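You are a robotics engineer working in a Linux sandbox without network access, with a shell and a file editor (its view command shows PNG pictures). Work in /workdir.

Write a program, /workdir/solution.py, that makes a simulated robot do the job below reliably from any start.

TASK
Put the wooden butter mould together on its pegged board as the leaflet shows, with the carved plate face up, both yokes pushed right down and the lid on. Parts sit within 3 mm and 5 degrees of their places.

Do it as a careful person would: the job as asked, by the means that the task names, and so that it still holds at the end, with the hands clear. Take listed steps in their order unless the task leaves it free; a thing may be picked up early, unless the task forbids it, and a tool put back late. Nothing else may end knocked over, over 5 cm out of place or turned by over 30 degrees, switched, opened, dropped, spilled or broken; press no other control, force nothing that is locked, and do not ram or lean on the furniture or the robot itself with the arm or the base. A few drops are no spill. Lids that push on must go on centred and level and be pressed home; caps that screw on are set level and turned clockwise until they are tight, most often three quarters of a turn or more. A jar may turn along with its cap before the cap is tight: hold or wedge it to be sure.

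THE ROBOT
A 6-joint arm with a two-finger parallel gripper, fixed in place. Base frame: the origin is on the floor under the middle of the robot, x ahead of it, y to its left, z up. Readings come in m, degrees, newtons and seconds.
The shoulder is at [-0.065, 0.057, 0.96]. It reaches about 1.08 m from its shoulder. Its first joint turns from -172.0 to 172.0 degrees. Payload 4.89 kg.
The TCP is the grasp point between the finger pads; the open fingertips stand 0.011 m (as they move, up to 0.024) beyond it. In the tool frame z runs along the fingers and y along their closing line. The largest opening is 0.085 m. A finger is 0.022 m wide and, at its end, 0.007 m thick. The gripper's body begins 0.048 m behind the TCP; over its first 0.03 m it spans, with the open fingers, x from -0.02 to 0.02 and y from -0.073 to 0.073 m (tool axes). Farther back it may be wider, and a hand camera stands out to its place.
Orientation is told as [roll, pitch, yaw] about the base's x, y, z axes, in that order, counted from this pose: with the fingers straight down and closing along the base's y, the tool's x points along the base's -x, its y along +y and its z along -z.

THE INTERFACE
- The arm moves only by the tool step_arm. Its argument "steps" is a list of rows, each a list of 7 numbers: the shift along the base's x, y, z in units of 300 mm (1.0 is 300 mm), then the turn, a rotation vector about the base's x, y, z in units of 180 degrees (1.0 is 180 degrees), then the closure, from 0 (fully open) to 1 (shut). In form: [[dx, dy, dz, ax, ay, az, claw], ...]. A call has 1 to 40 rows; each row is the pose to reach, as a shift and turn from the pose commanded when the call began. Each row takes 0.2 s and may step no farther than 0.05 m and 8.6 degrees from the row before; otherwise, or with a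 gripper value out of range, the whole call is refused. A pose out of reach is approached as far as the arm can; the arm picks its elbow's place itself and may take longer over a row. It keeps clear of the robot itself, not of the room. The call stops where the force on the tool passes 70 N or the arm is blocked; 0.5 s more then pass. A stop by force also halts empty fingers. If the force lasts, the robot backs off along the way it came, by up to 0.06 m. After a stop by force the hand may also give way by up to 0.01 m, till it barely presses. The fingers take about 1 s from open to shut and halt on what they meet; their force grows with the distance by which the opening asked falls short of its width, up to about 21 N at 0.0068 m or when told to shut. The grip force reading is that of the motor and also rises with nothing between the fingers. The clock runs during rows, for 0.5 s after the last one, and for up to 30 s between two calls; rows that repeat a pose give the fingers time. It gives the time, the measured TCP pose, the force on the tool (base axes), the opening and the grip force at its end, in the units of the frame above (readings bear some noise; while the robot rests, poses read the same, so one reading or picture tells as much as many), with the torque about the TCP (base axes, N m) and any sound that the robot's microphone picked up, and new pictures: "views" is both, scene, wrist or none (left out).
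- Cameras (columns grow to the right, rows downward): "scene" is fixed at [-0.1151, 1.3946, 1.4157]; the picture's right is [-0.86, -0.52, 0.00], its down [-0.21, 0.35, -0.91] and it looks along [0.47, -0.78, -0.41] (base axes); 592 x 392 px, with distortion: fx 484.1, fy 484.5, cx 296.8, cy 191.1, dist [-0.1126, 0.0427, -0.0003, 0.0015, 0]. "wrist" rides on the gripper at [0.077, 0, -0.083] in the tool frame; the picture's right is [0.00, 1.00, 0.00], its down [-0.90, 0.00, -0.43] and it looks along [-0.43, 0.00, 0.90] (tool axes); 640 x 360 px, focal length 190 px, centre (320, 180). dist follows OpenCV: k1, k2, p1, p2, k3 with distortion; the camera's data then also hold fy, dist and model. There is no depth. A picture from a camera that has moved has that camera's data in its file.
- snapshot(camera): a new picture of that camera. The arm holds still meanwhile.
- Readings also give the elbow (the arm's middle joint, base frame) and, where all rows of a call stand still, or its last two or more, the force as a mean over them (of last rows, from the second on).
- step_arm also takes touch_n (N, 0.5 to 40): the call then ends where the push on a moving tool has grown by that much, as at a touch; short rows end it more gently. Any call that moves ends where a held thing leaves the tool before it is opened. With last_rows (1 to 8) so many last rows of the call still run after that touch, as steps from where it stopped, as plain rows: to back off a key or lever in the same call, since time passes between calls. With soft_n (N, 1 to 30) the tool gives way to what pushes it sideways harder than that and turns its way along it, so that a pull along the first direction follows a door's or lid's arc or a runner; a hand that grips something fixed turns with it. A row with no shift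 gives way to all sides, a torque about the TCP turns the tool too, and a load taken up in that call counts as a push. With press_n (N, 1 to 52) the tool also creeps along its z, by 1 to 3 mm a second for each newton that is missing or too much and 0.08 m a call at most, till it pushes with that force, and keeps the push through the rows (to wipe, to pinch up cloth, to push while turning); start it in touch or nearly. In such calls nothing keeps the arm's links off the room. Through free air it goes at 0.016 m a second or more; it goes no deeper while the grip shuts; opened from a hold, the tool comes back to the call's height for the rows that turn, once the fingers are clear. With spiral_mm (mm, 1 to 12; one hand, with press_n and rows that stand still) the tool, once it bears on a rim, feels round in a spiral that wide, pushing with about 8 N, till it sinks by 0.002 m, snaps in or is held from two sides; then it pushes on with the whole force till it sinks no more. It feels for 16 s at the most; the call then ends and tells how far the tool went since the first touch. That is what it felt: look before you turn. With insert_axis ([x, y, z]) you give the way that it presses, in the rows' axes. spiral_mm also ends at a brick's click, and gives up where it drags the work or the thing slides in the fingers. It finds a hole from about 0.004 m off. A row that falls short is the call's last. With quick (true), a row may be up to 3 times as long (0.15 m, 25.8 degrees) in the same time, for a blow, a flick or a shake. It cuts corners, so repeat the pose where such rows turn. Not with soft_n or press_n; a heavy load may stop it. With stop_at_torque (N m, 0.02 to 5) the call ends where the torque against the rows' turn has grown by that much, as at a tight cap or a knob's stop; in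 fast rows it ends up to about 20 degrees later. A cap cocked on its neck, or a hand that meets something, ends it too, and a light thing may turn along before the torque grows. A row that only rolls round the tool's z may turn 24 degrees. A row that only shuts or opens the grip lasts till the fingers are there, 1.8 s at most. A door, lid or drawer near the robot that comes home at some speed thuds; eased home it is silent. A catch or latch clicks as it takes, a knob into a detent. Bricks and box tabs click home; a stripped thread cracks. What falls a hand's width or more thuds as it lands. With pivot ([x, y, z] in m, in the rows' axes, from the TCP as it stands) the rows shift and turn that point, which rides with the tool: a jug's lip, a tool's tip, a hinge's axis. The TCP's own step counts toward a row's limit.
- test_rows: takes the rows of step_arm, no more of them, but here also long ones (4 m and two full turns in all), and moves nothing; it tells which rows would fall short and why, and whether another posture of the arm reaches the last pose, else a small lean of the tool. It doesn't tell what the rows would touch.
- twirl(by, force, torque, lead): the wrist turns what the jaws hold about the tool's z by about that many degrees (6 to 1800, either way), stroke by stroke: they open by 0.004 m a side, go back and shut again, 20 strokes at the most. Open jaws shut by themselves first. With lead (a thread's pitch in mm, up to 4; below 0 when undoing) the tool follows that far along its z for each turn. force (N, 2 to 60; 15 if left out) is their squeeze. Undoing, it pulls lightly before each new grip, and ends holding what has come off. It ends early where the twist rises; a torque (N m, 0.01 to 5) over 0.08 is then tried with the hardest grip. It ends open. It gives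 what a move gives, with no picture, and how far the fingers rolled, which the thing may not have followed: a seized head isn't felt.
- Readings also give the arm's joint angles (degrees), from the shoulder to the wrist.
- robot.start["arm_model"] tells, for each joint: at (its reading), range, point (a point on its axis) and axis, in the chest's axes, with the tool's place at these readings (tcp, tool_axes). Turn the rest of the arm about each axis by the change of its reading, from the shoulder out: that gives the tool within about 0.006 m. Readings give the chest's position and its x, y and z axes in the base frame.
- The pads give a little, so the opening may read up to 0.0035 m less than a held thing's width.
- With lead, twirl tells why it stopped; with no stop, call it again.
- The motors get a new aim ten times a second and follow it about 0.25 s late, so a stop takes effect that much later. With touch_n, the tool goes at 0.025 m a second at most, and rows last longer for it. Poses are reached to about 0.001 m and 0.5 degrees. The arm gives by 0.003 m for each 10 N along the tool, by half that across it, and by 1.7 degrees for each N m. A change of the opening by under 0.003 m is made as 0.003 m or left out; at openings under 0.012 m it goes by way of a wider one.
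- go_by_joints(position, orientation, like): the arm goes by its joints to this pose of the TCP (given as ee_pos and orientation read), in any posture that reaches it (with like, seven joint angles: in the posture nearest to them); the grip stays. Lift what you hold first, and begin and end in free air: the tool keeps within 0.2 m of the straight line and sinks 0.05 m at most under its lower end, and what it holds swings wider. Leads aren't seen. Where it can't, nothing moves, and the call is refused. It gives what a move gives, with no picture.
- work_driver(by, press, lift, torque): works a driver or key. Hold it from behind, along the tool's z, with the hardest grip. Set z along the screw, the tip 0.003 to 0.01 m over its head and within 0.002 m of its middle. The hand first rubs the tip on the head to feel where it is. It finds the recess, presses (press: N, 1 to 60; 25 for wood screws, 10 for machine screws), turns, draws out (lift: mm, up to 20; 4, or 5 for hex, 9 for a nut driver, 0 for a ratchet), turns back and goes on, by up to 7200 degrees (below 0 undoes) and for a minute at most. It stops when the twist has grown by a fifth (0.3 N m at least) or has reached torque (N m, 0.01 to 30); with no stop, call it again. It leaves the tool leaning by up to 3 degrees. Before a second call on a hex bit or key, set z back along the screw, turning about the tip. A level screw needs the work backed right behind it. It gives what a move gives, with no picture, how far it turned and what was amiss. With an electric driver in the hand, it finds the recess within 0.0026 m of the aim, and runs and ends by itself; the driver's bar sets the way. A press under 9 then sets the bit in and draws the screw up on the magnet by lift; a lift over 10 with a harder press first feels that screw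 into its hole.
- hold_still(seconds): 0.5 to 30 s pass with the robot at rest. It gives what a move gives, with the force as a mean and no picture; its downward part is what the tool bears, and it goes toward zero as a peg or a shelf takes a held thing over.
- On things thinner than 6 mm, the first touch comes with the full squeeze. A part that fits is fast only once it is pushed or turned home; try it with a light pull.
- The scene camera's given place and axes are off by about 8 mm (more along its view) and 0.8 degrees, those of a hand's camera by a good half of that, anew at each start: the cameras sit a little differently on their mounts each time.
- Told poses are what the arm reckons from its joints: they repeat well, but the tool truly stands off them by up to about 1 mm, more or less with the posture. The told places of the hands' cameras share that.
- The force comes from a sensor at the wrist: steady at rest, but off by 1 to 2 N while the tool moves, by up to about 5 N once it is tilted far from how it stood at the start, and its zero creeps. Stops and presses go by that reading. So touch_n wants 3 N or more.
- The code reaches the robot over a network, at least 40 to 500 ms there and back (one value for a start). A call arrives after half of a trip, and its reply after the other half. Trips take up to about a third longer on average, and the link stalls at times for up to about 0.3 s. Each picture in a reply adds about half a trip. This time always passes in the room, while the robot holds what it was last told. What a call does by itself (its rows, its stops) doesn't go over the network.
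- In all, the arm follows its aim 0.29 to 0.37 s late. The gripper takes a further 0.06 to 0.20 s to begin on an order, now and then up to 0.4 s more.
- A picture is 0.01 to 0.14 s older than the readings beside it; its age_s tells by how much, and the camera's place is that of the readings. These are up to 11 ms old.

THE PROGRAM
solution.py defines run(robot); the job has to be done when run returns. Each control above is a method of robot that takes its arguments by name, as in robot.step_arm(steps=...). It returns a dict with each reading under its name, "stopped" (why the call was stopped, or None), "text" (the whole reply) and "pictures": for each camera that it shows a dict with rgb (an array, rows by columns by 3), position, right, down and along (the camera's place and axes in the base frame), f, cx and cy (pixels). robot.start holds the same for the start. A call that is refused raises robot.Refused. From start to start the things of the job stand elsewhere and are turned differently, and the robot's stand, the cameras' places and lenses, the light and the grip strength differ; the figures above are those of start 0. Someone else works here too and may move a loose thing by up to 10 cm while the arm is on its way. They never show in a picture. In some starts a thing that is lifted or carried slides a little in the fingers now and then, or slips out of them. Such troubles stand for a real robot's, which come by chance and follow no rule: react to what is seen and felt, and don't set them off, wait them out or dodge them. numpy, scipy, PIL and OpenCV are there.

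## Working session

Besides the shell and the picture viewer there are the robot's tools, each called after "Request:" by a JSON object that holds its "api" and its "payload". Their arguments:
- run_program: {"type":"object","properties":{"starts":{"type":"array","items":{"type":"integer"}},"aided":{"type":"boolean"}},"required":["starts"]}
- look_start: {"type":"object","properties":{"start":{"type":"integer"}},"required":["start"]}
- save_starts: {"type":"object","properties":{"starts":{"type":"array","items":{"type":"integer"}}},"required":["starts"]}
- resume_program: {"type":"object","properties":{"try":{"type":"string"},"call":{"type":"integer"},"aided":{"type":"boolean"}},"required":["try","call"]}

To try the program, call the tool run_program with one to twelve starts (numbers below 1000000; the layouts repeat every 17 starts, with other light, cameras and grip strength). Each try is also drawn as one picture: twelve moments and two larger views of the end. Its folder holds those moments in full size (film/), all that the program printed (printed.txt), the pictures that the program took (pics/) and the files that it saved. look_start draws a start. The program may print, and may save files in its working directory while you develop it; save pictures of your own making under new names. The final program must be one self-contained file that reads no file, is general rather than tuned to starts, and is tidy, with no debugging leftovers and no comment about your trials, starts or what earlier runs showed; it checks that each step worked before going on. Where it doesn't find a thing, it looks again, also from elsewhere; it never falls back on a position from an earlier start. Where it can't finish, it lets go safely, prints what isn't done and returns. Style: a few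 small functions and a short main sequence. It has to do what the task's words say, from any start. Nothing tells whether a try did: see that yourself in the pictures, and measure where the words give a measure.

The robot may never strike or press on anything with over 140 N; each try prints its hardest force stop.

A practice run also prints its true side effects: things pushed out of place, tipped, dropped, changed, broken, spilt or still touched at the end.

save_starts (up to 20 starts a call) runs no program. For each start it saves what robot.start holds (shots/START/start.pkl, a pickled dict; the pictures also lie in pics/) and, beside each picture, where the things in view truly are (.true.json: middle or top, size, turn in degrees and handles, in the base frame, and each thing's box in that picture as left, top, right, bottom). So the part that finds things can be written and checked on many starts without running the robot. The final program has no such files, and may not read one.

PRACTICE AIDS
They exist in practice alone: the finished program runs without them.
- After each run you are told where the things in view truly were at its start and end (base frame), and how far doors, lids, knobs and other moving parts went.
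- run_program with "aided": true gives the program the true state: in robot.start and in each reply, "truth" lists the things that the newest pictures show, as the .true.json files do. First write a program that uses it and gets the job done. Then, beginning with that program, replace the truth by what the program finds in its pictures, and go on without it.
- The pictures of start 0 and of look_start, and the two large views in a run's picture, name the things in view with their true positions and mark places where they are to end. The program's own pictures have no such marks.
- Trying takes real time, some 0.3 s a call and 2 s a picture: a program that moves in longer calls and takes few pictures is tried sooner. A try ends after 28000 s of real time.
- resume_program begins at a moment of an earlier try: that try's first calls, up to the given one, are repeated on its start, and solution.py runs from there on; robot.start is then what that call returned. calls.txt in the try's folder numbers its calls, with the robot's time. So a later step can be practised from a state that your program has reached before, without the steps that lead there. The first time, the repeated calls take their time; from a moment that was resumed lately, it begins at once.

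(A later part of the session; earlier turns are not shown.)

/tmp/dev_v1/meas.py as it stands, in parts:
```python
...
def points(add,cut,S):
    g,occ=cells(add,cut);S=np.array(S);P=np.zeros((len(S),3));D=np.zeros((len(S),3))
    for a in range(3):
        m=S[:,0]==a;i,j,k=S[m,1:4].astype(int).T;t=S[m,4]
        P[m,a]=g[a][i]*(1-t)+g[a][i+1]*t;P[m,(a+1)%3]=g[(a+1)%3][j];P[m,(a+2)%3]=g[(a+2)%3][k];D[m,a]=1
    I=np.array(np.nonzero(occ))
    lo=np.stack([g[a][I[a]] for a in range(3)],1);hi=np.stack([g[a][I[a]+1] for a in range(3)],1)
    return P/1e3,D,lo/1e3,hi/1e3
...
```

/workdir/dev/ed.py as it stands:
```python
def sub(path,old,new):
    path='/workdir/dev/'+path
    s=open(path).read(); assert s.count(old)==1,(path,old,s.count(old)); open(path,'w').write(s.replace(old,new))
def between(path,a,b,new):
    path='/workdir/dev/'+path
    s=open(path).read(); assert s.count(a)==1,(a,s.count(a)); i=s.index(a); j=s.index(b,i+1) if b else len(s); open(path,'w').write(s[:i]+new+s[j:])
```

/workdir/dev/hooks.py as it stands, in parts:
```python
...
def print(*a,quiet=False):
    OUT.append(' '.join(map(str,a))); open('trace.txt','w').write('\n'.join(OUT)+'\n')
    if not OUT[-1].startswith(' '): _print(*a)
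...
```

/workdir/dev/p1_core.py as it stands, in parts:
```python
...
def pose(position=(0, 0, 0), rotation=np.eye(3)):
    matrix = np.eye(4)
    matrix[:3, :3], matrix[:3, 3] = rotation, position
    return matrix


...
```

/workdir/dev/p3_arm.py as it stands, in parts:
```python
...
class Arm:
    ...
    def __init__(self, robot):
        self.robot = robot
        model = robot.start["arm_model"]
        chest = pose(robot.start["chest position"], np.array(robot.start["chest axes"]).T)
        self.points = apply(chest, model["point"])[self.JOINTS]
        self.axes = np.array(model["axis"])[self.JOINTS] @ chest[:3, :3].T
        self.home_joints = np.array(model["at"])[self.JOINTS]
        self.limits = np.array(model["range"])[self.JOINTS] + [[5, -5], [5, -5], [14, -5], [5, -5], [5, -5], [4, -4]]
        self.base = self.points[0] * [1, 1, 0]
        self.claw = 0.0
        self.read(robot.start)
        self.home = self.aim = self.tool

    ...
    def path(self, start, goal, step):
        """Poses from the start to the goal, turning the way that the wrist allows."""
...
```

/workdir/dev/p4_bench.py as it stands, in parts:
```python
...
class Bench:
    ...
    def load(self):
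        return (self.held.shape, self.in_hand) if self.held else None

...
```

```bash
cd /workdir && cat dev/p5_job.py dev/hooks.py dev/resume.py dev/build.sh
```

```text
# ---------------------------------------------------------------- taking hold

# The width that is gripped, and the height of the fingertips on the part.
GRIPS = {PLATE: (0.054, 0.004), SIDE: (0.012, 0.047), END: (0.012, 0.042), YOKE: (0.014, 0.026), LID: (0.030, 0.030)}


class Hold:
    """A way to grip a part: the tool's pose in the part's frame, and the openings."""

    def __init__(self, tips, approach, closing, width):
        axes = np.array([np.cross(closing, approach), closing, approach], float).T
        self.pose = pose(tips - fingertip(width) * axes[:, 2], axes)
        self.width, self.open = width, min(width + 0.024, FULL_OPENING)


def upright_holds(part):
    width, height = GRIPS[part.shape]
    return [Hold(UP * height, -UP, [0, side, 0], width) for side in BOTH]


def is_workable(bench, part, tool, width, opening):
    """Whether the hand can come to this pose and grip the part there without touching anything else."""
    way = [backed_off(tool, distance) for distance in (0, 0.03, 0.06)]
    return (bench.headroom(tool, width) > 1.5 * MM and all(bench.wrist_is_clear(p) for p in way[::2])
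            and all(bench.gap(p, opening, [part]) > 1.5 * MM for p in way))


def sight(bench, part, sigma):
    """Take a picture and fit the part to it."""
    if bench.refit([bench.look()], [part], sigma) < GOOD_FIT:
        raise Lost(f"the {part.name} is not where it was")


def grasp(bench, part, hold):
    """Come to the part, watching that it stays where it is, and shut the fingers on it."""
    arm = bench.arm
    arm.grip(hold.open)
    bench.travel(backed_off(part.pose @ hold.pose, 0.06))
    sight(bench, part, SOMEWHAT)
    goal = part.pose @ hold.pose
    arm.move(backed_off(goal, 0.045), settle=0)
    if arm.feel(goal, 4):
        raise Lost(f"the fingers met something on the way to the {part.name}")
    sight(bench, part, SLIGHTLY * 0.7)
    arm.move(part.pose @ hold.pose, settle=0)
    bench.set_apart(part)
    part.handled = True
    arm.grip(0)


def take(bench, part, hold):
    """Grip the part and lift it a little."""
    arm = bench.arm
    grasp(bench, part, hold)
    if abs(arm.opening - hold.width) > 0.004:
        arm.grip(hold.open)
        raise Lost(f"the fingers missed the {part.name}")
    # The pads centre the part between them and lay its flat faces along theirs.
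    meant = inverse(hold.pose)
    slip = difference(meant, inverse(arm.tool) @ part.pose) * [1, 0, 1, 0, 1, part.shape is LID]
    bench.held, bench.held_fit = part, 0.0
    bench.in_hand = pose(meant[:3, 3] + slip[:3], from_rotvec(slip[3:]) @ meant[:3, :3])
    arm.move(raised(arm.aim, 0.016), step=0.008, settle=0)
    arm.move(backed_off(arm.aim, 0.02), step=0.015, settle=0)


def let_go(bench, margin):
    arm = bench.arm
    bench.held.pose = arm.tool @ bench.in_hand
    bench.held = None
    arm.grip(arm.opening + margin)
    arm.retreat(0.045)


# ---------------------------------------------------------------- setting parts up

def resting(shape, up, spot=np.zeros(3), yaw=0.0):
    """The pose of a shape that stands on this spot with this one of its axes pointing up."""
    edge = np.eye(3)[int(abs(up[0]) > 0.5)]
    rotation = turn("z", yaw) @ np.array([edge, np.cross(up, edge), up])
    return pose(spot - rotation @ shape.centre + UP * (shape.centre @ up - (shape.skin @ up).min()), rotation)


def upward_axis(place):
    """The axis of a part, with its sign, that points most nearly up."""
    index = np.abs(place[2, :3]).argmax()
    return np.eye(3)[index] * np.sign(place[2, index])


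def leaning_holds(shape, up, closing, leans, skews=(0,)):
    """Holds that lean about the closing line, those with much pad near the part's middle first."""
    along, rated = np.cross(closing, up), []
    length, height, width = np.abs([along, up, closing]) @ shape.size
    pad = lattice(np.linspace(-0.009, 0.009, 5), [0], -np.arange(0.002, 0.03, 0.004)).reshape(-1, 3)
    for lean, skew, side in itertools.product(np.radians(leans), skews, BOTH):
        swing = from_rotvec(up * np.radians(skew))
        approach, lowest = swing @ (-np.cos(lean) * up - np.sin(lean) * along), 0.003 + 0.011 * abs(np.sin(lean))
        for x, z in itertools.product(np.linspace(-0.4, 0.4, 9) * length, np.linspace(lowest, max(lowest, 0.9 * height), 7)):
            hold = Hold(shape.centre + x * along + (z - height / 2) * up, approach, side * swing @ closing, width)
            contact = (apply(hold.pose, pad + UP * fingertip(width)) - shape.centre) @ np.array([along, up]).T
            contact = contact[(np.abs(contact) < [length / 2, height / 2]).all(1)]
            if len(contact) > 2:
                lever = np.linalg.norm(contact.mean(0))
                rated.append(((lever + 0.025) / min(len(contact), 20) ** 0.5 * (1 + abs(skew) / 10), hold))
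    holds = [hold for _, hold in sorted(rated, key=lambda pair: pair[0])]
    return (h for h in holds if hand_distance(apply(inverse(h.pose), shape.skin), h.open) > 2 * MM)


def free_place(bench, part, up, in_hand, width):
    """A clear place within easy reach where the hand can stand the part with this axis up, or None."""
    table = bench.table
    if bench.headroom(resting(part.shape, up, table.middle) @ inverse(in_hand), width) < 3 * MM:
        return None
    spots = apply(table.pose, lattice(*[np.arange(0.14 - h, h - 0.14, 0.04) for h in table.half], [0]).reshape(-1, 3))
    things = np.vstack([t.skin[::11] for t in bench.others(part)])
    room = np.linalg.norm(spots[:, None, :2] - things[:, :2], axis=2).min(1)
    stretch = np.abs(np.linalg.norm((spots - bench.arm.base)[:, :2], axis=1) - 0.58)
    for spot in spots[np.argsort(stretch - 3 * np.minimum(room, 0.17))[:12]]:
        for yaw in heading(bench.arm.outward(spot)) + np.array([0, 180, 90, -90, 45, -45, 135, -135]):
            place = resting(part.shape, up, spot, yaw)
            tool = place @ inverse(in_hand)
            if (is_workable(bench, part, tool, width, FULL_OPENING)
                    and bench.gap(tool, width, [part], (part.shape, in_hand)) > 0.04):
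                return place
    return None


def set_down(bench, *ups):
    """Stand the held part on a clear place of the table, with the first of these axes up that the hand allows."""
    arm, part = bench.arm, bench.held
    places = (free_place(bench, part, up, bench.in_hand, arm.opening) for up in ups)
    place = next((place for place in places if place is not None), None)
    if place is None:
        raise Trouble(f"there is no room to put the {part.name} down")
    bench.travel(raised(place @ inverse(bench.in_hand), 0.05), step=0.025)
    bench.look()
    goal = place @ inverse(bench.in_hand)
    arm.move(raised(goal, 0.05))
    arm.feel(raised(goal, -0.012), 3.5, step=0.003)
    let_go(bench, 0.016)
    part.pose = place


def quarter_turns(part):
    """The closing line, and the axes to bring up, for a quarter turn towards upright."""
    up, (x, y, z) = upward_axis(part.pose), np.eye(3)
    if up[1]:
        return (x, [z]) if part.shape.size[0] < 0.075 else (z, [x, -x])
    return y, ([x, -x] if up[2] < 0 else [z])


def rearrange(bench, part):
    """Carry the part to a clear place, turning it a quarter towards upright if it has fallen over."""
    up, (closing, new_ups) = upward_axis(part.pose), quarter_turns(part)
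    for new_up in new_ups:
        way = np.cross(closing, up) @ new_up
        leans = way * np.array([45, 35, 55]) if way else np.array([0, 15, -15, 30, -30, 45, -45])
        for hold in itertools.islice(leaning_holds(part.shape, up, closing, leans), 400):
            if (is_workable(bench, part, part.pose @ hold.pose, hold.width, hold.open)
                    and free_place(bench, part, new_up, inverse(hold.pose), hold.width) is not None):
                take(bench, part, hold)
                set_down(bench, new_up)
                return True
    return False


def draw_closer(bench, part):
    """Pinch a part that is hard to get at, askew if need be, and slide it along a free lane."""
    arm, up = bench.arm, upward_axis(part.pose)
    obstacles = np.vstack([t.skin for t in bench.others(part)])
    ways = [turn("z", angle) @ -arm.outward(part.centre) for angle in (0, 20, -20, 40, -40, 60, -60, 90, -90)]
    lanes = [way * length for length in (0.12, 0.08, 0.05) for way in ways
             if all(part.shape.distance(apply(inverse(pose(t * length * way) @ part.pose), obstacles)) > 0.02 * t
                    for t in (0.25, 0.5, 0.75, 1))]
    for hold in leaning_holds(part.shape, up, quarter_turns(part)[0], (0, 35, -35, 50, -50), (0, 12, -12, 22, -22)):
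        hold.open = FULL_OPENING
        tool = part.pose @ hold.pose
        if arm.solve(tool) is not None and is_workable(bench, part, tool, hold.width, hold.open):
            for lane in lanes:
                if all(is_workable(bench, part, pose(t * lane) @ tool, hold.width, hold.open) for t in (0.5, 1)):
                    grasp(bench, part, hold)
                    arm.feel(pose(lane + 2 * MM * UP) @ arm.aim, 10)
                    arm.grip(FULL_OPENING)
                    arm.retreat(0.06)
                    part.found = False
                    return
    raise Trouble(f"the hand cannot get at the {part.name}")


# ---------------------------------------------------------------- fitting parts in

# A part's place on the board: its turn, its distance from the middle and its height,
# and how far above this place it first meets the mould.
PLACES = {PLATE: (0, 0, 0.022, 0.008), SIDE: (0, 0.034, 0.012, 0.010), END: (90, 0.071, 0.022, 0.062),
          YOKE: (90, 0.094, 0.060, 0.024), LID: (0, 0, 0.072, 0.012)}
ORDER = (PLATE, SIDE, SIDE, END, END, YOKE, YOKE, LID)
MOST_STEPS, MOST_SETBACKS = 50, 6


def places(shape):
    yaw, offset, height, _ = PLACES[shape]
    return [pose(rotation=turn("z", yaw + flip)) @ pose([0, -offset, height], turn("z", spin))
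            for flip in (0, 180)[:1 + bool(offset)] for spin in (0, 180)[:1 + shape.symmetric]]


def free_places(bench, shape):
    taken = [apply(inverse(bench.mould[0].pose), t.pose[:3, 3]) for t in bench.mould if t.shape is shape]
    return [p for p in places(shape) if all(np.linalg.norm(p[:3, 3] - spot) > 0.02 for spot in taken)]


def wrist_roll(bench, part, tool, width, opening):
    """How far the wrist is rolled at this pose; without end where the hand cannot work there."""
    return abs(bench.arm.solve(tool)[5]) if is_workable(bench, part, tool, width, opening) else np.inf


def best_place(bench, part, in_hand, width):
    """The wrist's roll at the free place that it serves most easily, and that place."""
    board = bench.mould[0].pose
    return min(((wrist_roll(bench, part, board @ p @ inverse(in_hand), width, width + 0.002), p)
                for p in free_places(bench, part.shape)), key=lambda pair: pair[0])


def fetch(bench, shape):
    """Take up a part of this shape, or else make one ready to be taken up."""
    parts = [t for t in bench.others(*bench.mould) if t.shape is shape]
    if not parts:
        raise Lost("the next part is not in sight")
    options = [(wrist_roll(bench, part, part.pose @ hold.pose, hold.width, hold.open)
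                + best_place(bench, part, inverse(hold.pose), hold.width)[0], part, hold)
               for part in parts if part.pose[2, 2] > 0.9 for hold in upright_holds(part)]
    options = [option for option in options if np.isfinite(option[0])]
    if options:
        take(bench, *min(options, key=lambda option: option[0])[1:])
    elif not any(rearrange(bench, part) for part in parts):
        draw_closer(bench, parts[0])
        bench.take_stock()


def measured(bench, views, thing, shape, sigma):
    """The pose of a thing on the mould, going by the edges of this shape alone."""
    stand_in = Thing(thing.name, shape, thing.pose)
    score = fit(views, [stand_in], bench.others(thing), sigma, frame=thing.pose)
    trace("local", round(score, 2), np.round(difference(np.eye(4), inverse(thing.pose) @ stand_in.pose) / spread(1, 1, 1, 1, 1, 1), 2))
    return stand_in.pose


def exact_place(bench, views, shape, place):
    """The place in the base frame.  Ends and yokes go by the grooves and notches, since the sides have play."""
    board = bench.mould[0]
    if shape in (PLATE, SIDE):
        shift_group(bench.mould, measured(bench, views, board, BOARD, SLIGHTLY))
    place = board.pose @ place
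    if shape not in (END, YOKE):
        return place
    crossings = []
    for side in (part for part in bench.mould if part.shape is SIDE):
        station = apply(inverse(side.pose), place[:3, 3]) * [1, 0, 0]
        near = SIDE.with_edges((SIDE.middles - station) @ unit(station) > -0.014)
        crossings.append(apply(measured(bench, views, side, near, spread(1, 1, 0.3, 0, 0, 0)), station))
    a, b = crossings
    return pose([*(a + b)[:2] / 2, place[2, 3]], turn("z", heading((b - a) * np.sign((b - a) @ place[:3, 0]))))


def measure_goal(bench, place):
    """Look at the held part and its place from both sides.  Gives the tool's pose that seats the part."""
    part, board = bench.held, bench.mould[0]
    hover = raised(board.pose @ place @ inverse(bench.in_hand), PLACES[part.shape][3] + 0.045)
    away = hover[:3, 1] * (1 if hover[:3, 1] @ (hover[:3, 3] - board.centre) > 0 else -1)
    shifts = [0.11 * away + 0.03 * UP, *(0.025 * side * away - 0.02 * hover[:3, 0] for side in (1, -1))]
    views = bench.look_from(pose(shift) @ hover for shift in shifts)
    if not views or bench.held_fit < 0.6:
        raise Trouble(f"the {part.name} lies oddly in the hand")
    if bench.refit(views[-2:], bench.mould, SOMEWHAT) < GOOD_FIT:
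        raise Lost("the board is not where it was")
    return exact_place(bench, views[-2:], part.shape, place) @ inverse(bench.in_hand)


def lower_into_place(bench, goal, entry):
    """Line the part up just above the rim and feel it down, circling where it catches.  Gives the height left."""
    arm = bench.arm
    run_up = 0.003 * (goal[:3, 0] + goal[:3, 1] + UP)
    arm.move(raised(goal, entry + 0.022), step=0.015)
    arm.true_up(goal, np.degrees(0.45 * MM / bench.held.shape.size[0]))
    arm.move(pose(goal[:3, 3] + run_up + UP * (entry + 0.004), arm.aim[:3, :3]), step=0.01, settle=0)
    arm.land(raised(goal, entry + 0.003), bench.in_hand[:3, 3], run_up)
    arm.feel(raised(arm.aim, goal[2, 3] - arm.tool[2, 3] - 0.004), 4, step=0.0022)
    trace("short", difference(goal, arm.tool))
    while arm.tool[2, 3] - goal[2, 3] > 0.002 and arm.feel_round() > 0.002:
        pass
    trace("short", difference(goal, arm.tool))
    return arm.tool[2, 3] - goal[2, 3]


def seat(bench):
    """Bring the held part to its place and put it in."""
    arm, part = bench.arm, bench.held
    entry = PLACES[part.shape][3]
    for _ in range(2):
        roll, place = best_place(bench, part, bench.in_hand, arm.opening)
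        if not np.isfinite(roll):
            raise Trouble(f"the hand cannot bring the {part.name} to its place")
        if lower_into_place(bench, measure_goal(bench, place), entry) < 0.003:
            let_go(bench, 0.008)
            part.pose = bench.mould[0].pose @ place
            bench.groups.remove([part])
            bench.mould.append(part)
            return
        arm.retreat(entry + 0.02)
    raise Trouble(f"the {part.name} does not go in")


def press_home(bench, part):
    """Push on the part's top with shut fingers."""
    arm = bench.arm
    goal = pose(apply(part.pose, UP * part.shape.skin[:, 2].max()) + UP * fingertip(0), arm.aim[:3, :3])
    arm.grip(0)
    arm.move(raised(goal, 0.012))
    arm.feel(raised(goal, -0.02), force=30, step=0.003)
    trace("pressed", difference(goal, arm.tool))
    arm.retreat(0.03)


def sits_right(bench, views, part):
    """Measure a part on the mould, and tell whether it is in its place."""
    place, middle = part.pose, pose(part.shape.centre)
    score = bench.refit(views, [part], spread(1, 1, 3, 1.5, 1.5, 0.7))
    off = difference(place @ middle, part.pose @ middle)
    trace("off", off, round(score, 2))
    if score < 0.6 or exceeds(off, spread(2.6, 2.6, 2, 3, 3, 3)):
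        return False
    part.pose = place
    return True


def view_mould(bench):
    """Look at the mould along and across."""
    arm, board = bench.arm, bench.mould[0]
    arm.grip(FULL_OPENING)
    facing, yaw = heading(arm.outward(board.centre)) - 12, lean_and_yaw(arm.aim[:3, :3])[1]
    first = facing - (facing - heading(board.pose[:3, 0])) % 90
    middle = apply(board.pose, [0, 0, 0.6 * max(t.skin[:, 2].max() - board.pose[2, 3] for t in bench.mould)])
    views = bench.look_from(bench.aimed_at(middle, angle, 15, 0.2)
                            for angle in sorted((first, first + 90), key=lambda a: abs(wrapped(a - yaw))))
    if bench.refit(views, bench.mould, SOMEWHAT) < 0.6:
        raise Lost("the board is not where it was")
    return views


def leans_out(bench, views, side):
    place = measured(bench, views, side, SIDE, spread(0.4, 0.3, 0.2, 2.5, 0, 0.1))
    return apply(inverse(side.pose) @ place, UP * SIDE.size[2])[1] < -1.8 * MM


def straighten(bench, side):
    """Squeeze a side that is wedged aslant in its slot upright again."""
    arm = bench.arm
    hold = min(upright_holds(side), key=lambda h: wrist_roll(bench, side, side.pose @ h.pose, h.width, h.open))
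    arm.grip(hold.open)
    bench.travel(backed_off(side.pose @ hold.pose, 0.045))
    if not arm.feel(backed_off(side.pose @ hold.pose, 0.008), 4):
        arm.grip(0)
        arm.grip(hold.open)
    arm.retreat(0.045)


def inspect(bench):
    """Check the mould.  A part on top that does not sit right no longer counts to it."""
    views = view_mould(bench)
    aslant = [p for p in bench.mould if p.shape is SIDE and missing(bench).count(YOKE) == 2 and leans_out(bench, views, p)]
    for side in aslant:
        straighten(bench, side)
        views = view_mould(bench)
    for part in [part for part in bench.mould[:0:-1] if part.shape in (bench.mould[-1].shape, YOKE)]:
        if not sits_right(bench, views, part):
            bench.set_apart(part)
            part.found = False
            raise Lost(f"the {part.name} does not sit right")


# ---------------------------------------------------------------- the job

def missing(bench):
    """The shapes still to go in, in the leaflet's order."""
    shapes = list(ORDER)
    for part in bench.mould[1:]:
        shapes.remove(part.shape)
    return shapes


def next_step(bench):
    """Put the next part in, or else get it ready for that."""
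    if not bench.held:
        fetch(bench, missing(bench)[0])
    if bench.held:
        part = bench.held
        seat(bench)
        if part.shape in (YOKE, LID):
            press_home(bench, part)
        inspect(bench)


def get_clear(bench):
    """Draw back, and note if the hand has lost its part."""
    arm = bench.arm
    if bench.held:
        arm.grip(0)
        if arm.opening < 0.006:
            bench.held.pose = arm.tool @ bench.in_hand
            bench.held.found, bench.held = False, None
    arm.retreat(0.05)
    if not bench.held:
        arm.grip(FULL_OPENING)


def free_the_hand(bench):
    if bench.held:
        set_down(bench, UP, upward_axis(bench.arm.tool @ bench.in_hand))


def recover(bench, trouble):
    """Find everything again, and put a held part down for a fresh grip unless only the mould has moved."""
    get_clear(bench)
    bench.take_stock(None if bench.calibrated else bench.get_bearings())
    if not isinstance(trouble, Lost):
        free_the_hand(bench)
    if not bench.held and len(bench.mould) > 1:
        inspect(bench)


def assemble(bench):
    """Work through the parts, starting afresh after each setback.  Tells whether the mould is complete."""
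    trouble, setbacks = Lost("nothing has been found yet"), 0
    for _ in range(MOST_STEPS):
        try:
            if trouble:
                recover(bench, trouble)
            else:
                next_step(bench)
            trouble = None
        except (Trouble, bench.robot.Refused) as error:
            print(f"Setback: {error}.")
            trouble, setbacks = error, setbacks + 1
        if not (trouble or missing(bench)) or setbacks > MOST_SETBACKS:
            break
    return not (trouble or missing(bench))


def run(robot):
    bench = Bench(robot)
    trace("bench", bench)
    done = assemble(bench)
    with contextlib.suppress(Trouble, robot.Refused):
        get_clear(bench)
        free_the_hand(bench)
    print("done", done, "missing", len(missing(bench)))


# ======== practice hooks
import pickle, traceback, time
KNOWN=('time_s','ee_pos','orientation','ft_force','moment','grip_width','grasp_force','joint angles','elbow',"joints allow a turn about the tool's z of",'chest position','chest axes','mean force')
CALLS=[]; LOG=[]; CTX={}
_print=print; OUT=[]
def print(*a,quiet=False):
    OUT.append(' '.join(map(str,a))); open('trace.txt','w').write('\n'.join(OUT)+'\n')
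    if not OUT[-1].startswith(' '): _print(*a)
def _f(d): return ' '.join(f'{v:.2f}' for v in np.r_[d[:3]*1e3,np.degrees(d[3:])])
def trace(kind,*a):
    b=CTX.get('bench')
    if kind=='bench': CTX['bench']=a[0]
    elif kind=='view':
        v=a[0]; LOG.append(dict(pic=CTX['pic'],tool=v.tool,opening=v.opening,mount=v.mount.copy(),held=b.held and b.held.name,fits=[],
            things=[(t.name,SHAPES.index(t.shape),t.pose.copy(),t is b.held) for t in b.others()+[b.held]*bool(b.held)]))
        if b.held: LOG[-1]['things'][-1]=(b.held.name,SHAPES.index(b.held.shape),v.tool@b.in_hand,True)
    elif kind=='fit':
        ts,q=a; p=ts[0].pose
        if LOG: LOG[-1]['fits'].append(([(t.name,SHAPES.index(t.shape),t.pose.copy()) for t in ts],q))
        print(f'  [{len(LOG)-1}] fit {ts[0].name}x{len(ts)} {q:.2f} at {np.round(p[:3,3]*1e3,1).tolist()} yaw {heading(p[:3,0]):.2f} up {np.round(p[2,:3],2).tolist()}')
    elif kind=='in hand': print('     in hand',np.round(a[0][:3,3]*1e3,2).tolist(),np.round((np.degrees(Rotation.from_matrix(a[0][:3,:3]@np.diag([1,-1,-1.])).as_euler('xyz'))+90)%180-90,2).tolist())
    elif kind in('creep','off'): print('    ',kind,_f(a[0]),*a[1:])
    elif kind in('short','pressed'): print('    ',kind,np.round(b.arm.tool[:3,:3].T@a[0][:3]*[1e3,1e3,-1e3],1).tolist(),b.arm.reply['ft_force'],b.arm.reply['moment'])
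    else: print('    ',kind,*a)
SHAPES=[BOARD,PLATE,SIDE,END,YOKE,LID,LONG_HOLDER,SHORT_HOLDER,LEAFLET]
class Spy:
    def __init__(s,r): s.r=r; s.n=0
    def __getattr__(s,k):
        f=getattr(s.r,k)
        if not callable(f) or k=='Refused': return f
        def g(**kw):
            r=f(**kw); s.n+=1
            if k=='snapshot':
                p=dict(r['pictures']['wrist']); p['rgb']=cv2.imencode('.png',p['rgb'])[1]; p['call']=s.n; CTX['pic']=p
            else:
                CALLS.append((s.n,k,{a:b for a,b in kw.items() if a!='steps'},len(kw.get('steps',[])),r['text']))
                extra=[l for l in r['text'].split('\n') if l.split(':')[0] not in KNOWN and 'as much as was asked' not in l and 'since the first touch' not in l and 'sank and bears' not in l]
                if extra: print('  !! call',s.n,extra,r['ee_pos'],r['grip_width'])
            CTX['time']=r.get('time_s',CTX.get('time'))
            return r
        return g
_run=run
def run(robot):
    spy=Spy(robot); t0=time.process_time()
    try: _run(spy)
    except Exception: print(traceback.format_exc()[-900:])
    print('calls',spy.n,'pictures',len(LOG),'robot time',CTX.get('time'),'cpu',round(time.process_time()-t0))
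    pickle.dump(LOG,open('log.pkl','wb')); pickle.dump(CALLS,open('calls.pkl','wb'))
"""resume.py RUN PIC 'code'  -> solution.py that restores the bench at that picture and runs the code."""
import sys,os,pickle,base64
os.system('sh dev/build.sh')
sys.path.insert(0,'dev')
from fake import *
run,i=sys.argv[1],int(sys.argv[2]); start=int(run.split('start')[1])%17
b,view,L=bench_of(run,i,start)
st=dict(mount=b.mount,table={k:v for k,v in vars(b.table).items()},leaflet=b.leaflet.pose,in_hand=b.in_hand,
  groups=[[(t.name,SHAPES.index(t.shape),t.pose,t is b.held) for t in g] for g in b.groups])
def plain(x):
    if isinstance(x,np.ndarray): return f'np.array({x.tolist()!r},dtype="{x.dtype}")'
    if isinstance(x,dict): return '{'+','.join(f'{k!r}:{plain(v)}' for k,v in x.items())+'}'
    if isinstance(x,(list,tuple)): return '['+','.join(map(plain,x))+']'
    return repr(x.item() if isinstance(x,np.generic) else x)
code=sys.argv[3]
if os.path.exists(code): code=open(code).read()
open('solution.py','a').write(f'''
STATE={plain(st)}
def restore(robot):
    bench=Bench(robot); trace("bench",bench)
    bench.mount[:]=STATE['mount']; vars(bench.table).update(STATE['table']); bench.leaflet.pose=STATE['leaflet']; bench.leaflet.found=bench.calibrated=True
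    bench.groups=[]
    for g in STATE['groups']:
        bench.groups.append([])
        for n,k,P,h in g:
            t=Thing(n,SHAPES[k],P); t.found=True; bench.groups[-1].append(t)
            if h: bench.held,bench.in_hand,bench.held_fit,t.handled=t,STATE['in_hand'],0.9,True
    bench.mould=bench.groups[0]
    bench.arm.claw=1.0 if bench.held else max(0.0,1-bench.arm.opening/FULL_OPENING)
    return bench
def _run(robot):
    global ORDER
    bench=restore(robot); arm=bench.arm
'''+''.join('    '+l+'\n' for l in code.split('\n')))
print('call',L[i]['pic']['call'],'held',b.held and b.held.name,[[t.name for t in g] for g in b.groups])
cd /workdir; cat dev/p1_core.py dev/p2_vision.py dev/p3_arm.py dev/p4_bench.py dev/p5_job.py $1 dev/hooks.py > solution.py; python3 -c "import solution"
```

Request:
{"api": "resume_program", "payload": {"try": "015_start24", "call": 210}}

```text
start 24: the program ran to its end; ended at 435 s after 27 calls; force stops 0; side effects: mould yoke1 is still touched; picture: runs/016_start24/film.png
truly, at the start (base frame, m): mould board middle [0.56, -0.268, 0.755], turned -19.0 degrees; carved plate middle [0.8, -0.703, 0.748], turned -101.0 degrees; long mould side middle [0.709, -0.024, 0.786], turned -89.0 degrees; short mould end middle [0.724, -0.425, 0.781], turned -84.0 degrees; locking yoke middle [0.592, 0.108, 0.759], turned 92.0 degrees; long mould side middle [0.767, -0.023, 0.786], turned 91.0 degrees; short mould end middle [0.731, -0.482, 0.781], turned -84.0 degrees; locking yoke middle [0.562, -0.012, 0.759], turned -90.0 degrees; mould lid middle [0.477, -0.492, 0.765], turned -47.0 degrees
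truly, at the end (base frame, m): mould board middle [0.558, -0.271, 0.755], turned -21.0 degrees; carved plate middle [0.559, -0.271, 0.77], turned -21.0 degrees; long mould side middle [0.545, -0.303, 0.788], turned -21.0 degrees; short mould end middle [0.491, -0.246, 0.793], turned 158.0 degrees; locking yoke middle [0.592, 0.108, 0.759], turned 92.0 degrees; long mould side middle [0.57, -0.239, 0.788], turned 159.0 degrees; short mould end middle [0.624, -0.296, 0.793], turned 159.0 degrees; locking yoke middle [0.54, -0.05, 0.879], turned -107.0 degrees; mould lid middle [0.477, -0.492, 0.765], turned -47.0 degrees; long draining holder middle [0.738, -0.023, 0.751], turned -89.0 degrees
~~^^^^^^^
  File "solution.py", line 1302, in next_step
    seat(bench)
    ~~~~^^^^^^^
  File "solution.py", line 1208, in seat
    if lower_into_place(bench, measure_goal(bench, place), entry) < 0.003:
                               ~~~~~~~~~~~~^^^^^^^^^^^^^^
  File "solution.py", line 1176, in measure_goal
    views = bench.look_from(pose(shift) @ hover for shift in shifts)
  File "solution.py", line 818, in look_from
    self.travel(goal)
    ~~~~~~~~~~~^^^^^^
  File "solution.py", line 810, in travel
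    return arm.go(arm.path(arm.aim, ends[0], step) + across + arm.path(ends[1], goal, step), settle=2)
           ~~~~~~^^^^^^^^^^^^^^^^^^^^^^^^^^^^^^^^^^^^^^^^^^^^^^^^^^^^^^^^^^^^^^^^^^^^^^^^^^^^^^^^^^^^^
  File "solution.py", line 643, in go
    raise Trouble(f"the arm stopped short ({self.reply['stopped'] or 'out of reach'})")
<run_path>.Trouble: the arm stopped short (out of reach)

calls 27 pictures 6 robot time 434.8 cpu 1
```

```bash
cd /workdir && ls runs/016_start24; cat runs/016_start24/trace.txt | head -80; python3 - <<'E'
import pickle
C=pickle.load(open('runs/016_start24/calls.pkl','rb'))
for c in C[-3:]: print(c[:4]); print(c[4]); print()
E
```

```text
calls.pkl
calls.txt
film
film.png
log.pkl
pics
printed.txt
solution.py
trace.txt
  [1] fit boardx6 0.74 at [556.8, -271.4, 739.2] yaw 159.33 up [0.0, 0.0, 1.0]
     local 0.93 [-0.09  0.05 -0.02  0.02 -0.   -0.  ]
     local 0.94 [-0.45 -0.05  0.08  3.76  0.   -0.03]
  [3] fit boardx6 0.93 at [556.8, -271.3, 739.1] yaw 159.33 up [0.0, 0.0, 1.0]
  [3] fit endx1 0.97 at [623.5, -295.8, 761.2] yaw -110.66 up [-0.0, 0.01, 1.0]
     off -0.09 0.56 0.13 -0.01 -0.70 0.01 0.97
  [3] fit endx1 0.97 at [490.7, -246.5, 761.5] yaw 68.99 up [0.01, -0.01, 1.0]
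     off -0.03 -0.46 0.37 0.35 -0.77 -0.34 0.97
  [4] fit yokex1 0.97 at [561.2, -11.9, 739.4] yaw -0.02 up [0.0, 0.0, 1.0]
  [5] fit yokex1 0.97 at [561.0, -11.9, 739.4] yaw 0.07 up [0.0, 0.0, 1.0]
  !! call 27 ['out of reach, approached as far as the arm can: row 5 (row 5: joint 6 at its end (1 is at the shoulder); short by 0.006 m and 3.0 degrees)'] [0.5394, -0.0494, 0.9099] 0.0141
~~^^^^^^^
  File "solution.py", line 1302, in next_step
    seat(bench)
    ~~~~^^^^^^^
  File "solution.py", line 1208, in seat
    if lower_into_place(bench, measure_goal(bench, place), entry) < 0.003:
                               ~~~~~~~~~~~~^^^^^^^^^^^^^^
  File "solution.py", line 1176, in measure_goal
    views = bench.look_from(pose(shift) @ hover for shift in shifts)
  File "solution.py", line 818, in look_from
    self.travel(goal)
    ~~~~~~~~~~~^^^^^^
  File "solution.py", line 810, in travel
    return arm.go(arm.path(arm.aim, ends[0], step) + across + arm.path(ends[1], goal, step), settle=2)
           ~~~~~~^^^^^^^^^^^^^^^^^^^^^^^^^^^^^^^^^^^^^^^^^^^^^^^^^^^^^^^^^^^^^^^^^^^^^^^^^^^^^^^^^^^^^
  File "solution.py", line 643, in go
    raise Trouble(f"the arm stopped short ({self.reply['stopped'] or 'out of reach'})")
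<run_path>.Trouble: the arm stopped short (out of reach)

calls 27 pictures 6 robot time 434.8 cpu 1
(25, 'step_arm', {}, 3)
time_s: 431.9
ee_pos: [0.5614, -0.0122, 0.8065]
orientation: [0.5, 0.1, -179.9]
ft_force: [0.2, 0.4, -0.9]
moment: [-0.06, 0.05, -0.01]
grip_width: 0.0141
grasp_force: 34.0
joint angles: [-16.7, 19.9, 0.0, 122.7, 142.9, 90.4, 163.2]
elbow: [0.2009, -0.0348, 1.36]
joints allow a turn about the tool's z of: [10.0, -330.0]
chest position: [0.0001, 0.0001, 0.9601]
chest axes: [[1.0, 0.0, 0.0], [0.0, 1.0, 0.0], [0.0, 0.0, 1.0]]

(26, 'step_arm', {}, 2)
time_s: 433.0
ee_pos: [0.5607, -0.0118, 0.8262]
orientation: [0.5, 0.1, -179.9]
ft_force: [-0.1, 0.8, -0.9]
moment: [-0.11, 0.01, -0.02]
grip_width: 0.0141
grasp_force: 34.0
joint angles: [-16.7, 17.4, 0.0, 122.0, 139.6, 90.4, 163.2]
elbow: [0.1839, -0.0301, 1.3662]
joints allow a turn about the tool's z of: [10.0, -330.0]
chest position: [0.0001, 0.0001, 0.9601]
chest axes: [[1.0, 0.0, 0.0], [0.0, 1.0, 0.0], [0.0, 0.0, 1.0]]

(27, 'step_arm', {}, 21)
time_s: 434.8
ee_pos: [0.5394, -0.0494, 0.9099]
orientation: [0.1, -0.1, 162.8]
ft_force: [0.7, 1.0, -0.8]
moment: [-0.14, 0.14, -0.01]
grip_width: 0.0141
grasp_force: 33.6
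joint angles: [-22.0, 6.3, 0.0, 119.8, 126.0, 90.1, 175.2]
elbow: [0.1059, -0.0108, 1.382]
out of reach, approached as far as the arm can: row 5 (row 5: joint 6 at its end (1 is at the shoulder); short by 0.006 m and 3.0 degrees)
joints allow a turn about the tool's z of: [0.0, -350.0]
chest position: [0.0001, 0.0001, 0.9601]
chest axes: [[1.0, 0.0, 0.0], [0.0, 1.0, 0.0], [0.0, 0.0, 1.0]]
```

```bash
cd /workdir && ls shots | head -30; python3 - <<'E'
import pickle,numpy as np
s=pickle.load(open('shots/0/start.pkl','rb')) if __import__('os').path.exists('shots/0/start.pkl') else pickle.load(open('shots/1/start.pkl','rb'))
print(s.keys()); print(s['arm_model']); print(s['ee_pos'],s['orientation'],s['chest position'],s['joint angles'])
E
cat dev/fake.py dev/show.py dev/brief.sh
```

```text
0
1
10
11
12
13
14
15
16
2
3
4
5
6
7
8
9
dict_keys(['stopped', 'text', 'time_s', 'ee_pos', 'orientation', 'ft_force', 'moment', 'grip_width', 'grasp_force', 'joint angles', 'elbow', 'chest position', 'chest axes', 'pictures', 'arm_model'])
{'at': [65.38, -5.67, 0.0, 103.41, 97.73, 90.0, 65.37], 'range': [[-170.0, 170.0], [-95.0, 112.0], [0.0, 0.0], [2.0, 164.0], [-66.0, 273.0], [-170.0, 170.0], [-175.0, 175.0]], 'point': [[0.06, 0.0, 0.0], [-0.0655, 0.0575, 0.0], [-0.0655, 0.0575, 0.0], [0.0362, -0.0352, 0.4229], [0.198, 0.3179, 0.3701], [0.0825, 0.3708, 0.3701], [0.1242, 0.4617, 0.2701]], 'axis': [[0.0, 0.0, 1.0], [-0.9091, 0.4166, 0.0], [0.0, 0.0, 0.0], [-0.9091, 0.4166, 0.0], [0.9091, -0.4166, 0.0], [-0.4166, -0.9091, 0.0002], [-0.0001, -0.0002, -1.0]], 'slides': [False, False, False, False, False, False, False], 'tcp': [0.1242, 0.4617, 0.128], 'tool_axes': [[-1.0, -0.0002, 0.0001], [-0.0002, 1.0, -0.0002], [-0.0001, -0.0002, -1.0]]}
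[0.1243, 0.4618, 1.0879] [0.0, 0.0, 0.0] [0.0001, -0.0001, 0.9602] [65.4, -5.7, 0.0, 103.4, 97.7, 90.0, 65.4]
import sys,pickle,glob;sys.path.insert(0,'dev');sys.path.insert(0,'.')
import solution as S
from solution import *
def bench_of(run,i,start):
    """A bench as it stood at picture i of a run."""
    L=pickle.load(open(glob.glob(f'runs/{run}*')[0]+'/log.pkl','rb'))
    class R: pass
    R.start=pickle.load(open(f'shots/{start}/start.pkl','rb'))
    b=Bench(R); S.CTX['bench']=b
    def view(k):
        l=L[k]; p=dict(l['pic']); p['rgb']=cv2.imdecode(p['rgb'],1); return View(p,l['tool'],l['opening'],b.mount)
    b.mount[:]=L[-1]['mount']; l=L[i]
    T=[Thing(n,SHAPES[k],P.copy()) for n,k,P,h in l['things']]
    for t in T: t.found=True
    b.leaflet=T[0]; board=[t for t in T if t.shape is BOARD][0]
    b.mould=[t for t,x in zip(T,l['things']) if not x[3] and t.shape is not LEAFLET and (np.abs(apply(inverse(board.pose),t.centre))<[.13,.06,.12]).all()]
    b.groups=[b.mould]; rest=[t for t in T[1:] if t not in b.mould]; held=[t for t,x in zip(T,l['things']) if x[3]]
    for h in [t for t in rest if t.name=='holder']:
        g=[t for t in rest if t.shape in(SIDE,END) and t not in held and np.linalg.norm(t.centre[:2]-h.centre[:2])<0.04]+[h]
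        b.groups.append(g); rest=[t for t in rest if t not in g]
    b.groups+=[[t] for t in rest]
    for t,x in zip(T,l['things']):
        if x[3]: b.held,b.in_hand=t,inverse(l['tool'])@t.pose
    b.table=Table([view(k) for k in range(9)],b.arm.base,board.pose[2,3])
    return b,view,L
import sys,pickle,glob;sys.path.insert(0,'dev')
from t1 import *
SHAPES=[BOARD,PLATE,SIDE,END,YOKE,LID,LONG_HOLDER,SHORT_HOLDER,LEAFLET]
def logof(run): return pickle.load(open(glob.glob(f'runs/{run}*')[0]+'/log.pkl','rb'))
def frame(L,i,after=True):
    l=L[i]; p=dict(l['pic']); p['rgb']=cv2.imdecode(p['rgb'],1)
    v=View(p,l['tool'],l['opening'],(l['mount'] if not np.allclose(l['mount'],np.eye(4)) else L[-1]['mount']).copy())
    T=[Thing(n,SHAPES[k],P.copy()) for n,k,P,h in l['things']]; fitted=[]
    for t,x in zip(T,l['things']): t.held=x[3]
    for ts,q in l['fits'] if after else []:
        for n,k,P in ts:
            c=[t for t in T if t.name==n]
            if not c: t=Thing(n,SHAPES[k],P); t.held=False; T.append(t)
            else: t=min(c,key=lambda t:np.linalg.norm(t.pose[:3,3]-P[:3,3]))
            t.pose=P
            if t not in fitted: fitted.append(t)
    return v,T,fitted
if __name__=='__main__':
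    L=logof(sys.argv[1]); sc=float(sys.argv[3]); ims=[]
    x0,y0,x1,y1=[int(int(x)*sc) for x in (sys.argv[5] if len(sys.argv)>5 else '0,0,640,360').split(',')]
    for i in map(int,sys.argv[2].split(',')):
        v,T,F=frame(L,i); F=F or [t for t in T if t.name!='leaflet']
        im=(draw(v,F,[t for t in T if t not in F],sc) if F else cv2.resize(v.image[...,2::-1].astype(np.uint8),None,fx=sc,fy=sc))[y0:y1,x0:x1].copy(); cv2.putText(im,str(i),(5,20),0,0.7,(0,255,255),2); ims.append(im)
    cv2.imwrite('m0.png',mont(ims,int(sys.argv[4])))
for d in "$@"; do echo "=== $d"; grep -v -e ' fit ' -e creep -e yaw $d/trace.txt | python3 -c "
import sys,re
out=[];last=None
for l in sys.stdin:
    l=l.strip()
    if l.startswith('slid'):
        m=l.split(); 
        if float(m[2])>0.04 or float(m[1])<0.75: out.append('<'+re.sub(r' +',' ',l)+'>')
        continue
    if l.startswith('in hand'): last=l; continue
    if l.startswith('short'):
        l=l[:l.index(']')+1]
        if out and out[-1]==l: continue
        if last: out.append(last); last=None
    if l.startswith('local'): l=re.sub(r' +',' ',l)
    if l.startswith('pressed'): l=l[:l.index(']')+1]
    if l.startswith('off'): l+='\n'
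    if l.startswith('!!'): l='\n'+l[:200]+'\n'
    if l.startswith('Setback'): l+='\n'
    out.append(l)
print(' | '.join(out).replace('\n | ','\n'))
"; done
```

```bash
cd /workdir && python3 - <<'E'
import sys; sys.path.insert(0,'dev')
from ed import *
sub('dev/p3_arm.py','''        self.base = self.points[0] * [1, 1, 0]
''','''        self.home = chest @ pose(model["tcp"], np.array(model["tool_axes"]).T)
        self.base = self.points[0] * [1, 1, 0]
''')
sub('dev/p3_arm.py','self.home = self.aim = self.tool','self.aim = self.tool')
E
python3 dev/resume.py 015_start24 57 'print(_f(difference(arm.forward(arm.joints)[0],arm.tool)))
inspect(bench)
while missing(bench): next_step(bench)'
```

```text
call 210 held None [['board', 'plate', 'long side', 'long side', 'end', 'end'], ['holder'], ['holder'], ['lid'], ['yoke'], ['yoke']]Traceback (most recent call last):
  File "<stdin>", line 3, in <module>
  File "/workdir/dev/ed.py", line 3, in sub
    s=open(path).read(); assert s.count(old)==1,(path,old,s.count(old)); open(path,'w').write(s.replace(old,new))
      ~~~~^^^^^^
FileNotFoundError: [Errno 2] No such file or directory: '/workdir/dev/dev/p3_arm.py'
```

Request:
{"api": "resume_program", "payload": {"try": "015_start24", "call": 210}}

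```text
start 24: the program ran to its end; ended at 435 s after 27 calls; force stops 0; side effects: mould yoke1 is still touched; picture: runs/017_start24/film.png
truly, at the start (base frame, m): mould board middle [0.56, -0.268, 0.755], turned -19.0 degrees; carved plate middle [0.8, -0.703, 0.748], turned -101.0 degrees; long mould side middle [0.709, -0.024, 0.786], turned -89.0 degrees; short mould end middle [0.724, -0.425, 0.781], turned -84.0 degrees; locking yoke middle [0.592, 0.108, 0.759], turned 92.0 degrees; long mould side middle [0.767, -0.023, 0.786], turned 91.0 degrees; short mould end middle [0.731, -0.482, 0.781], turned -84.0 degrees; locking yoke middle [0.562, -0.012, 0.759], turned -90.0 degrees; mould lid middle [0.477, -0.492, 0.765], turned -47.0 degrees
truly, at the end (base frame, m): mould board middle [0.558, -0.271, 0.755], turned -21.0 degrees; carved plate middle [0.559, -0.271, 0.77], turned -21.0 degrees; long mould side middle [0.546, -0.303, 0.788], turned -21.0 degrees; short mould end middle [0.491, -0.246, 0.793], turned 159.0 degrees; locking yoke middle [0.592, 0.108, 0.759], turned 92.0 degrees; long mould side middle [0.57, -0.239, 0.788], turned 159.0 degrees; short mould end middle [0.624, -0.296, 0.793], turned 159.0 degrees; locking yoke middle [0.541, -0.05, 0.879], turned -107.0 degrees; mould lid middle [0.477, -0.492, 0.765], turned -47.0 degrees; long draining holder middle [0.738, -0.023, 0.751], turned -89.0 degrees
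100.08 468.57 167.51 2.84 14.81 20.47
~~^^^^^^^
  File "solution.py", line 1302, in next_step
    seat(bench)
    ~~~~^^^^^^^
  File "solution.py", line 1208, in seat
    if lower_into_place(bench, measure_goal(bench, place), entry) < 0.003:
                               ~~~~~~~~~~~~^^^^^^^^^^^^^^
  File "solution.py", line 1176, in measure_goal
    views = bench.look_from(pose(shift) @ hover for shift in shifts)
  File "solution.py", line 818, in look_from
    self.travel(goal)
    ~~~~~~~~~~~^^^^^^
  File "solution.py", line 810, in travel
    return arm.go(arm.path(arm.aim, ends[0], step) + across + arm.path(ends[1], goal, step), settle=2)
           ~~~~~~^^^^^^^^^^^^^^^^^^^^^^^^^^^^^^^^^^^^^^^^^^^^^^^^^^^^^^^^^^^^^^^^^^^^^^^^^^^^^^^^^^^^^
  File "solution.py", line 643, in go
    raise Trouble(f"the arm stopped short ({self.reply['stopped'] or 'out of reach'})")
<run_path>.Trouble: the arm stopped short (out of reach)

calls 27 pictures 6 robot time 434.7 cpu 1
```

```bash
cd /workdir && cat dev/ed.py && python3 - <<'E'
import sys; sys.path.insert(0,'dev')
from ed import *
sub('p3_arm.py','''        self.base = self.points[0] * [1, 1, 0]
''','''        self.home = chest @ pose(model["tcp"], np.array(model["tool_axes"]).T)
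        self.base = self.points[0] * [1, 1, 0]
''')
sub('p3_arm.py','self.home = self.aim = self.tool','self.aim = self.tool')
E
python3 dev/resume.py 015_start24 57 'print(_f(difference(arm.forward(arm.joints)[0],arm.tool)))
inspect(bench)
while missing(bench): next_step(bench)' && grep -c 'model\["tcp"\]' solution.py
```

```text
def sub(path,old,new):
    path='/workdir/dev/'+path
    s=open(path).read(); assert s.count(old)==1,(path,old,s.count(old)); open(path,'w').write(s.replace(old,new))
def between(path,a,b,new):
    path='/workdir/dev/'+path
    s=open(path).read(); assert s.count(a)==1,(a,s.count(a)); i=s.index(a); j=s.index(b,i+1) if b else len(s); open(path,'w').write(s[:i]+new+s[j:])
call 210 held None [['board', 'plate', 'long side', 'long side', 'end', 'end'], ['holder'], ['holder'], ['lid'], ['yoke'], ['yoke']]
1
```

Request:
{"api": "resume_program", "payload": {"try": "015_start24", "call": 210}}

```text
start 24: the program ran to its end; ended at 590 s after 120 calls; force stops 0; side effects: none; picture: runs/018_start24/film.png
truly, at the start (base frame, m): mould board middle [0.56, -0.268, 0.755], turned -19.0 degrees; carved plate middle [0.8, -0.703, 0.748], turned -101.0 degrees; long mould side middle [0.709, -0.024, 0.786], turned -89.0 degrees; short mould end middle [0.724, -0.425, 0.781], turned -84.0 degrees; locking yoke middle [0.592, 0.108, 0.759], turned 92.0 degrees; long mould side middle [0.767, -0.023, 0.786], turned 91.0 degrees; short mould end middle [0.731, -0.482, 0.781], turned -84.0 degrees; locking yoke middle [0.562, -0.012, 0.759], turned -90.0 degrees; mould lid middle [0.477, -0.492, 0.765], turned -47.0 degrees
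truly, at the end (base frame, m): mould board middle [0.558, -0.271, 0.755], turned -21.0 degrees; long mould side middle [0.546, -0.303, 0.788], turned -21.0 degrees; locking yoke middle [0.47, -0.238, 0.819], turned -21.0 degrees; long mould side middle [0.57, -0.24, 0.788], turned 159.0 degrees; locking yoke middle [0.646, -0.305, 0.819], turned 159.0 degrees; mould lid middle [0.558, -0.271, 0.837], turned -21.0 degrees; short draining holder middle [0.727, -0.454, 0.751], turned -84.0 degrees; long draining holder middle [0.738, -0.023, 0.751], turned -89.0 degrees; butter mould leaflet middle [0.976, -0.344, 0.873], turned -101.0 degrees
-0.29 -0.42 0.02 -0.03 -0.01 -0.07
calls 120 pictures 25 robot time 590.0 cpu 5
```

```bash
cd /workdir && sh dev/build.sh
```

```text
(no output)
```

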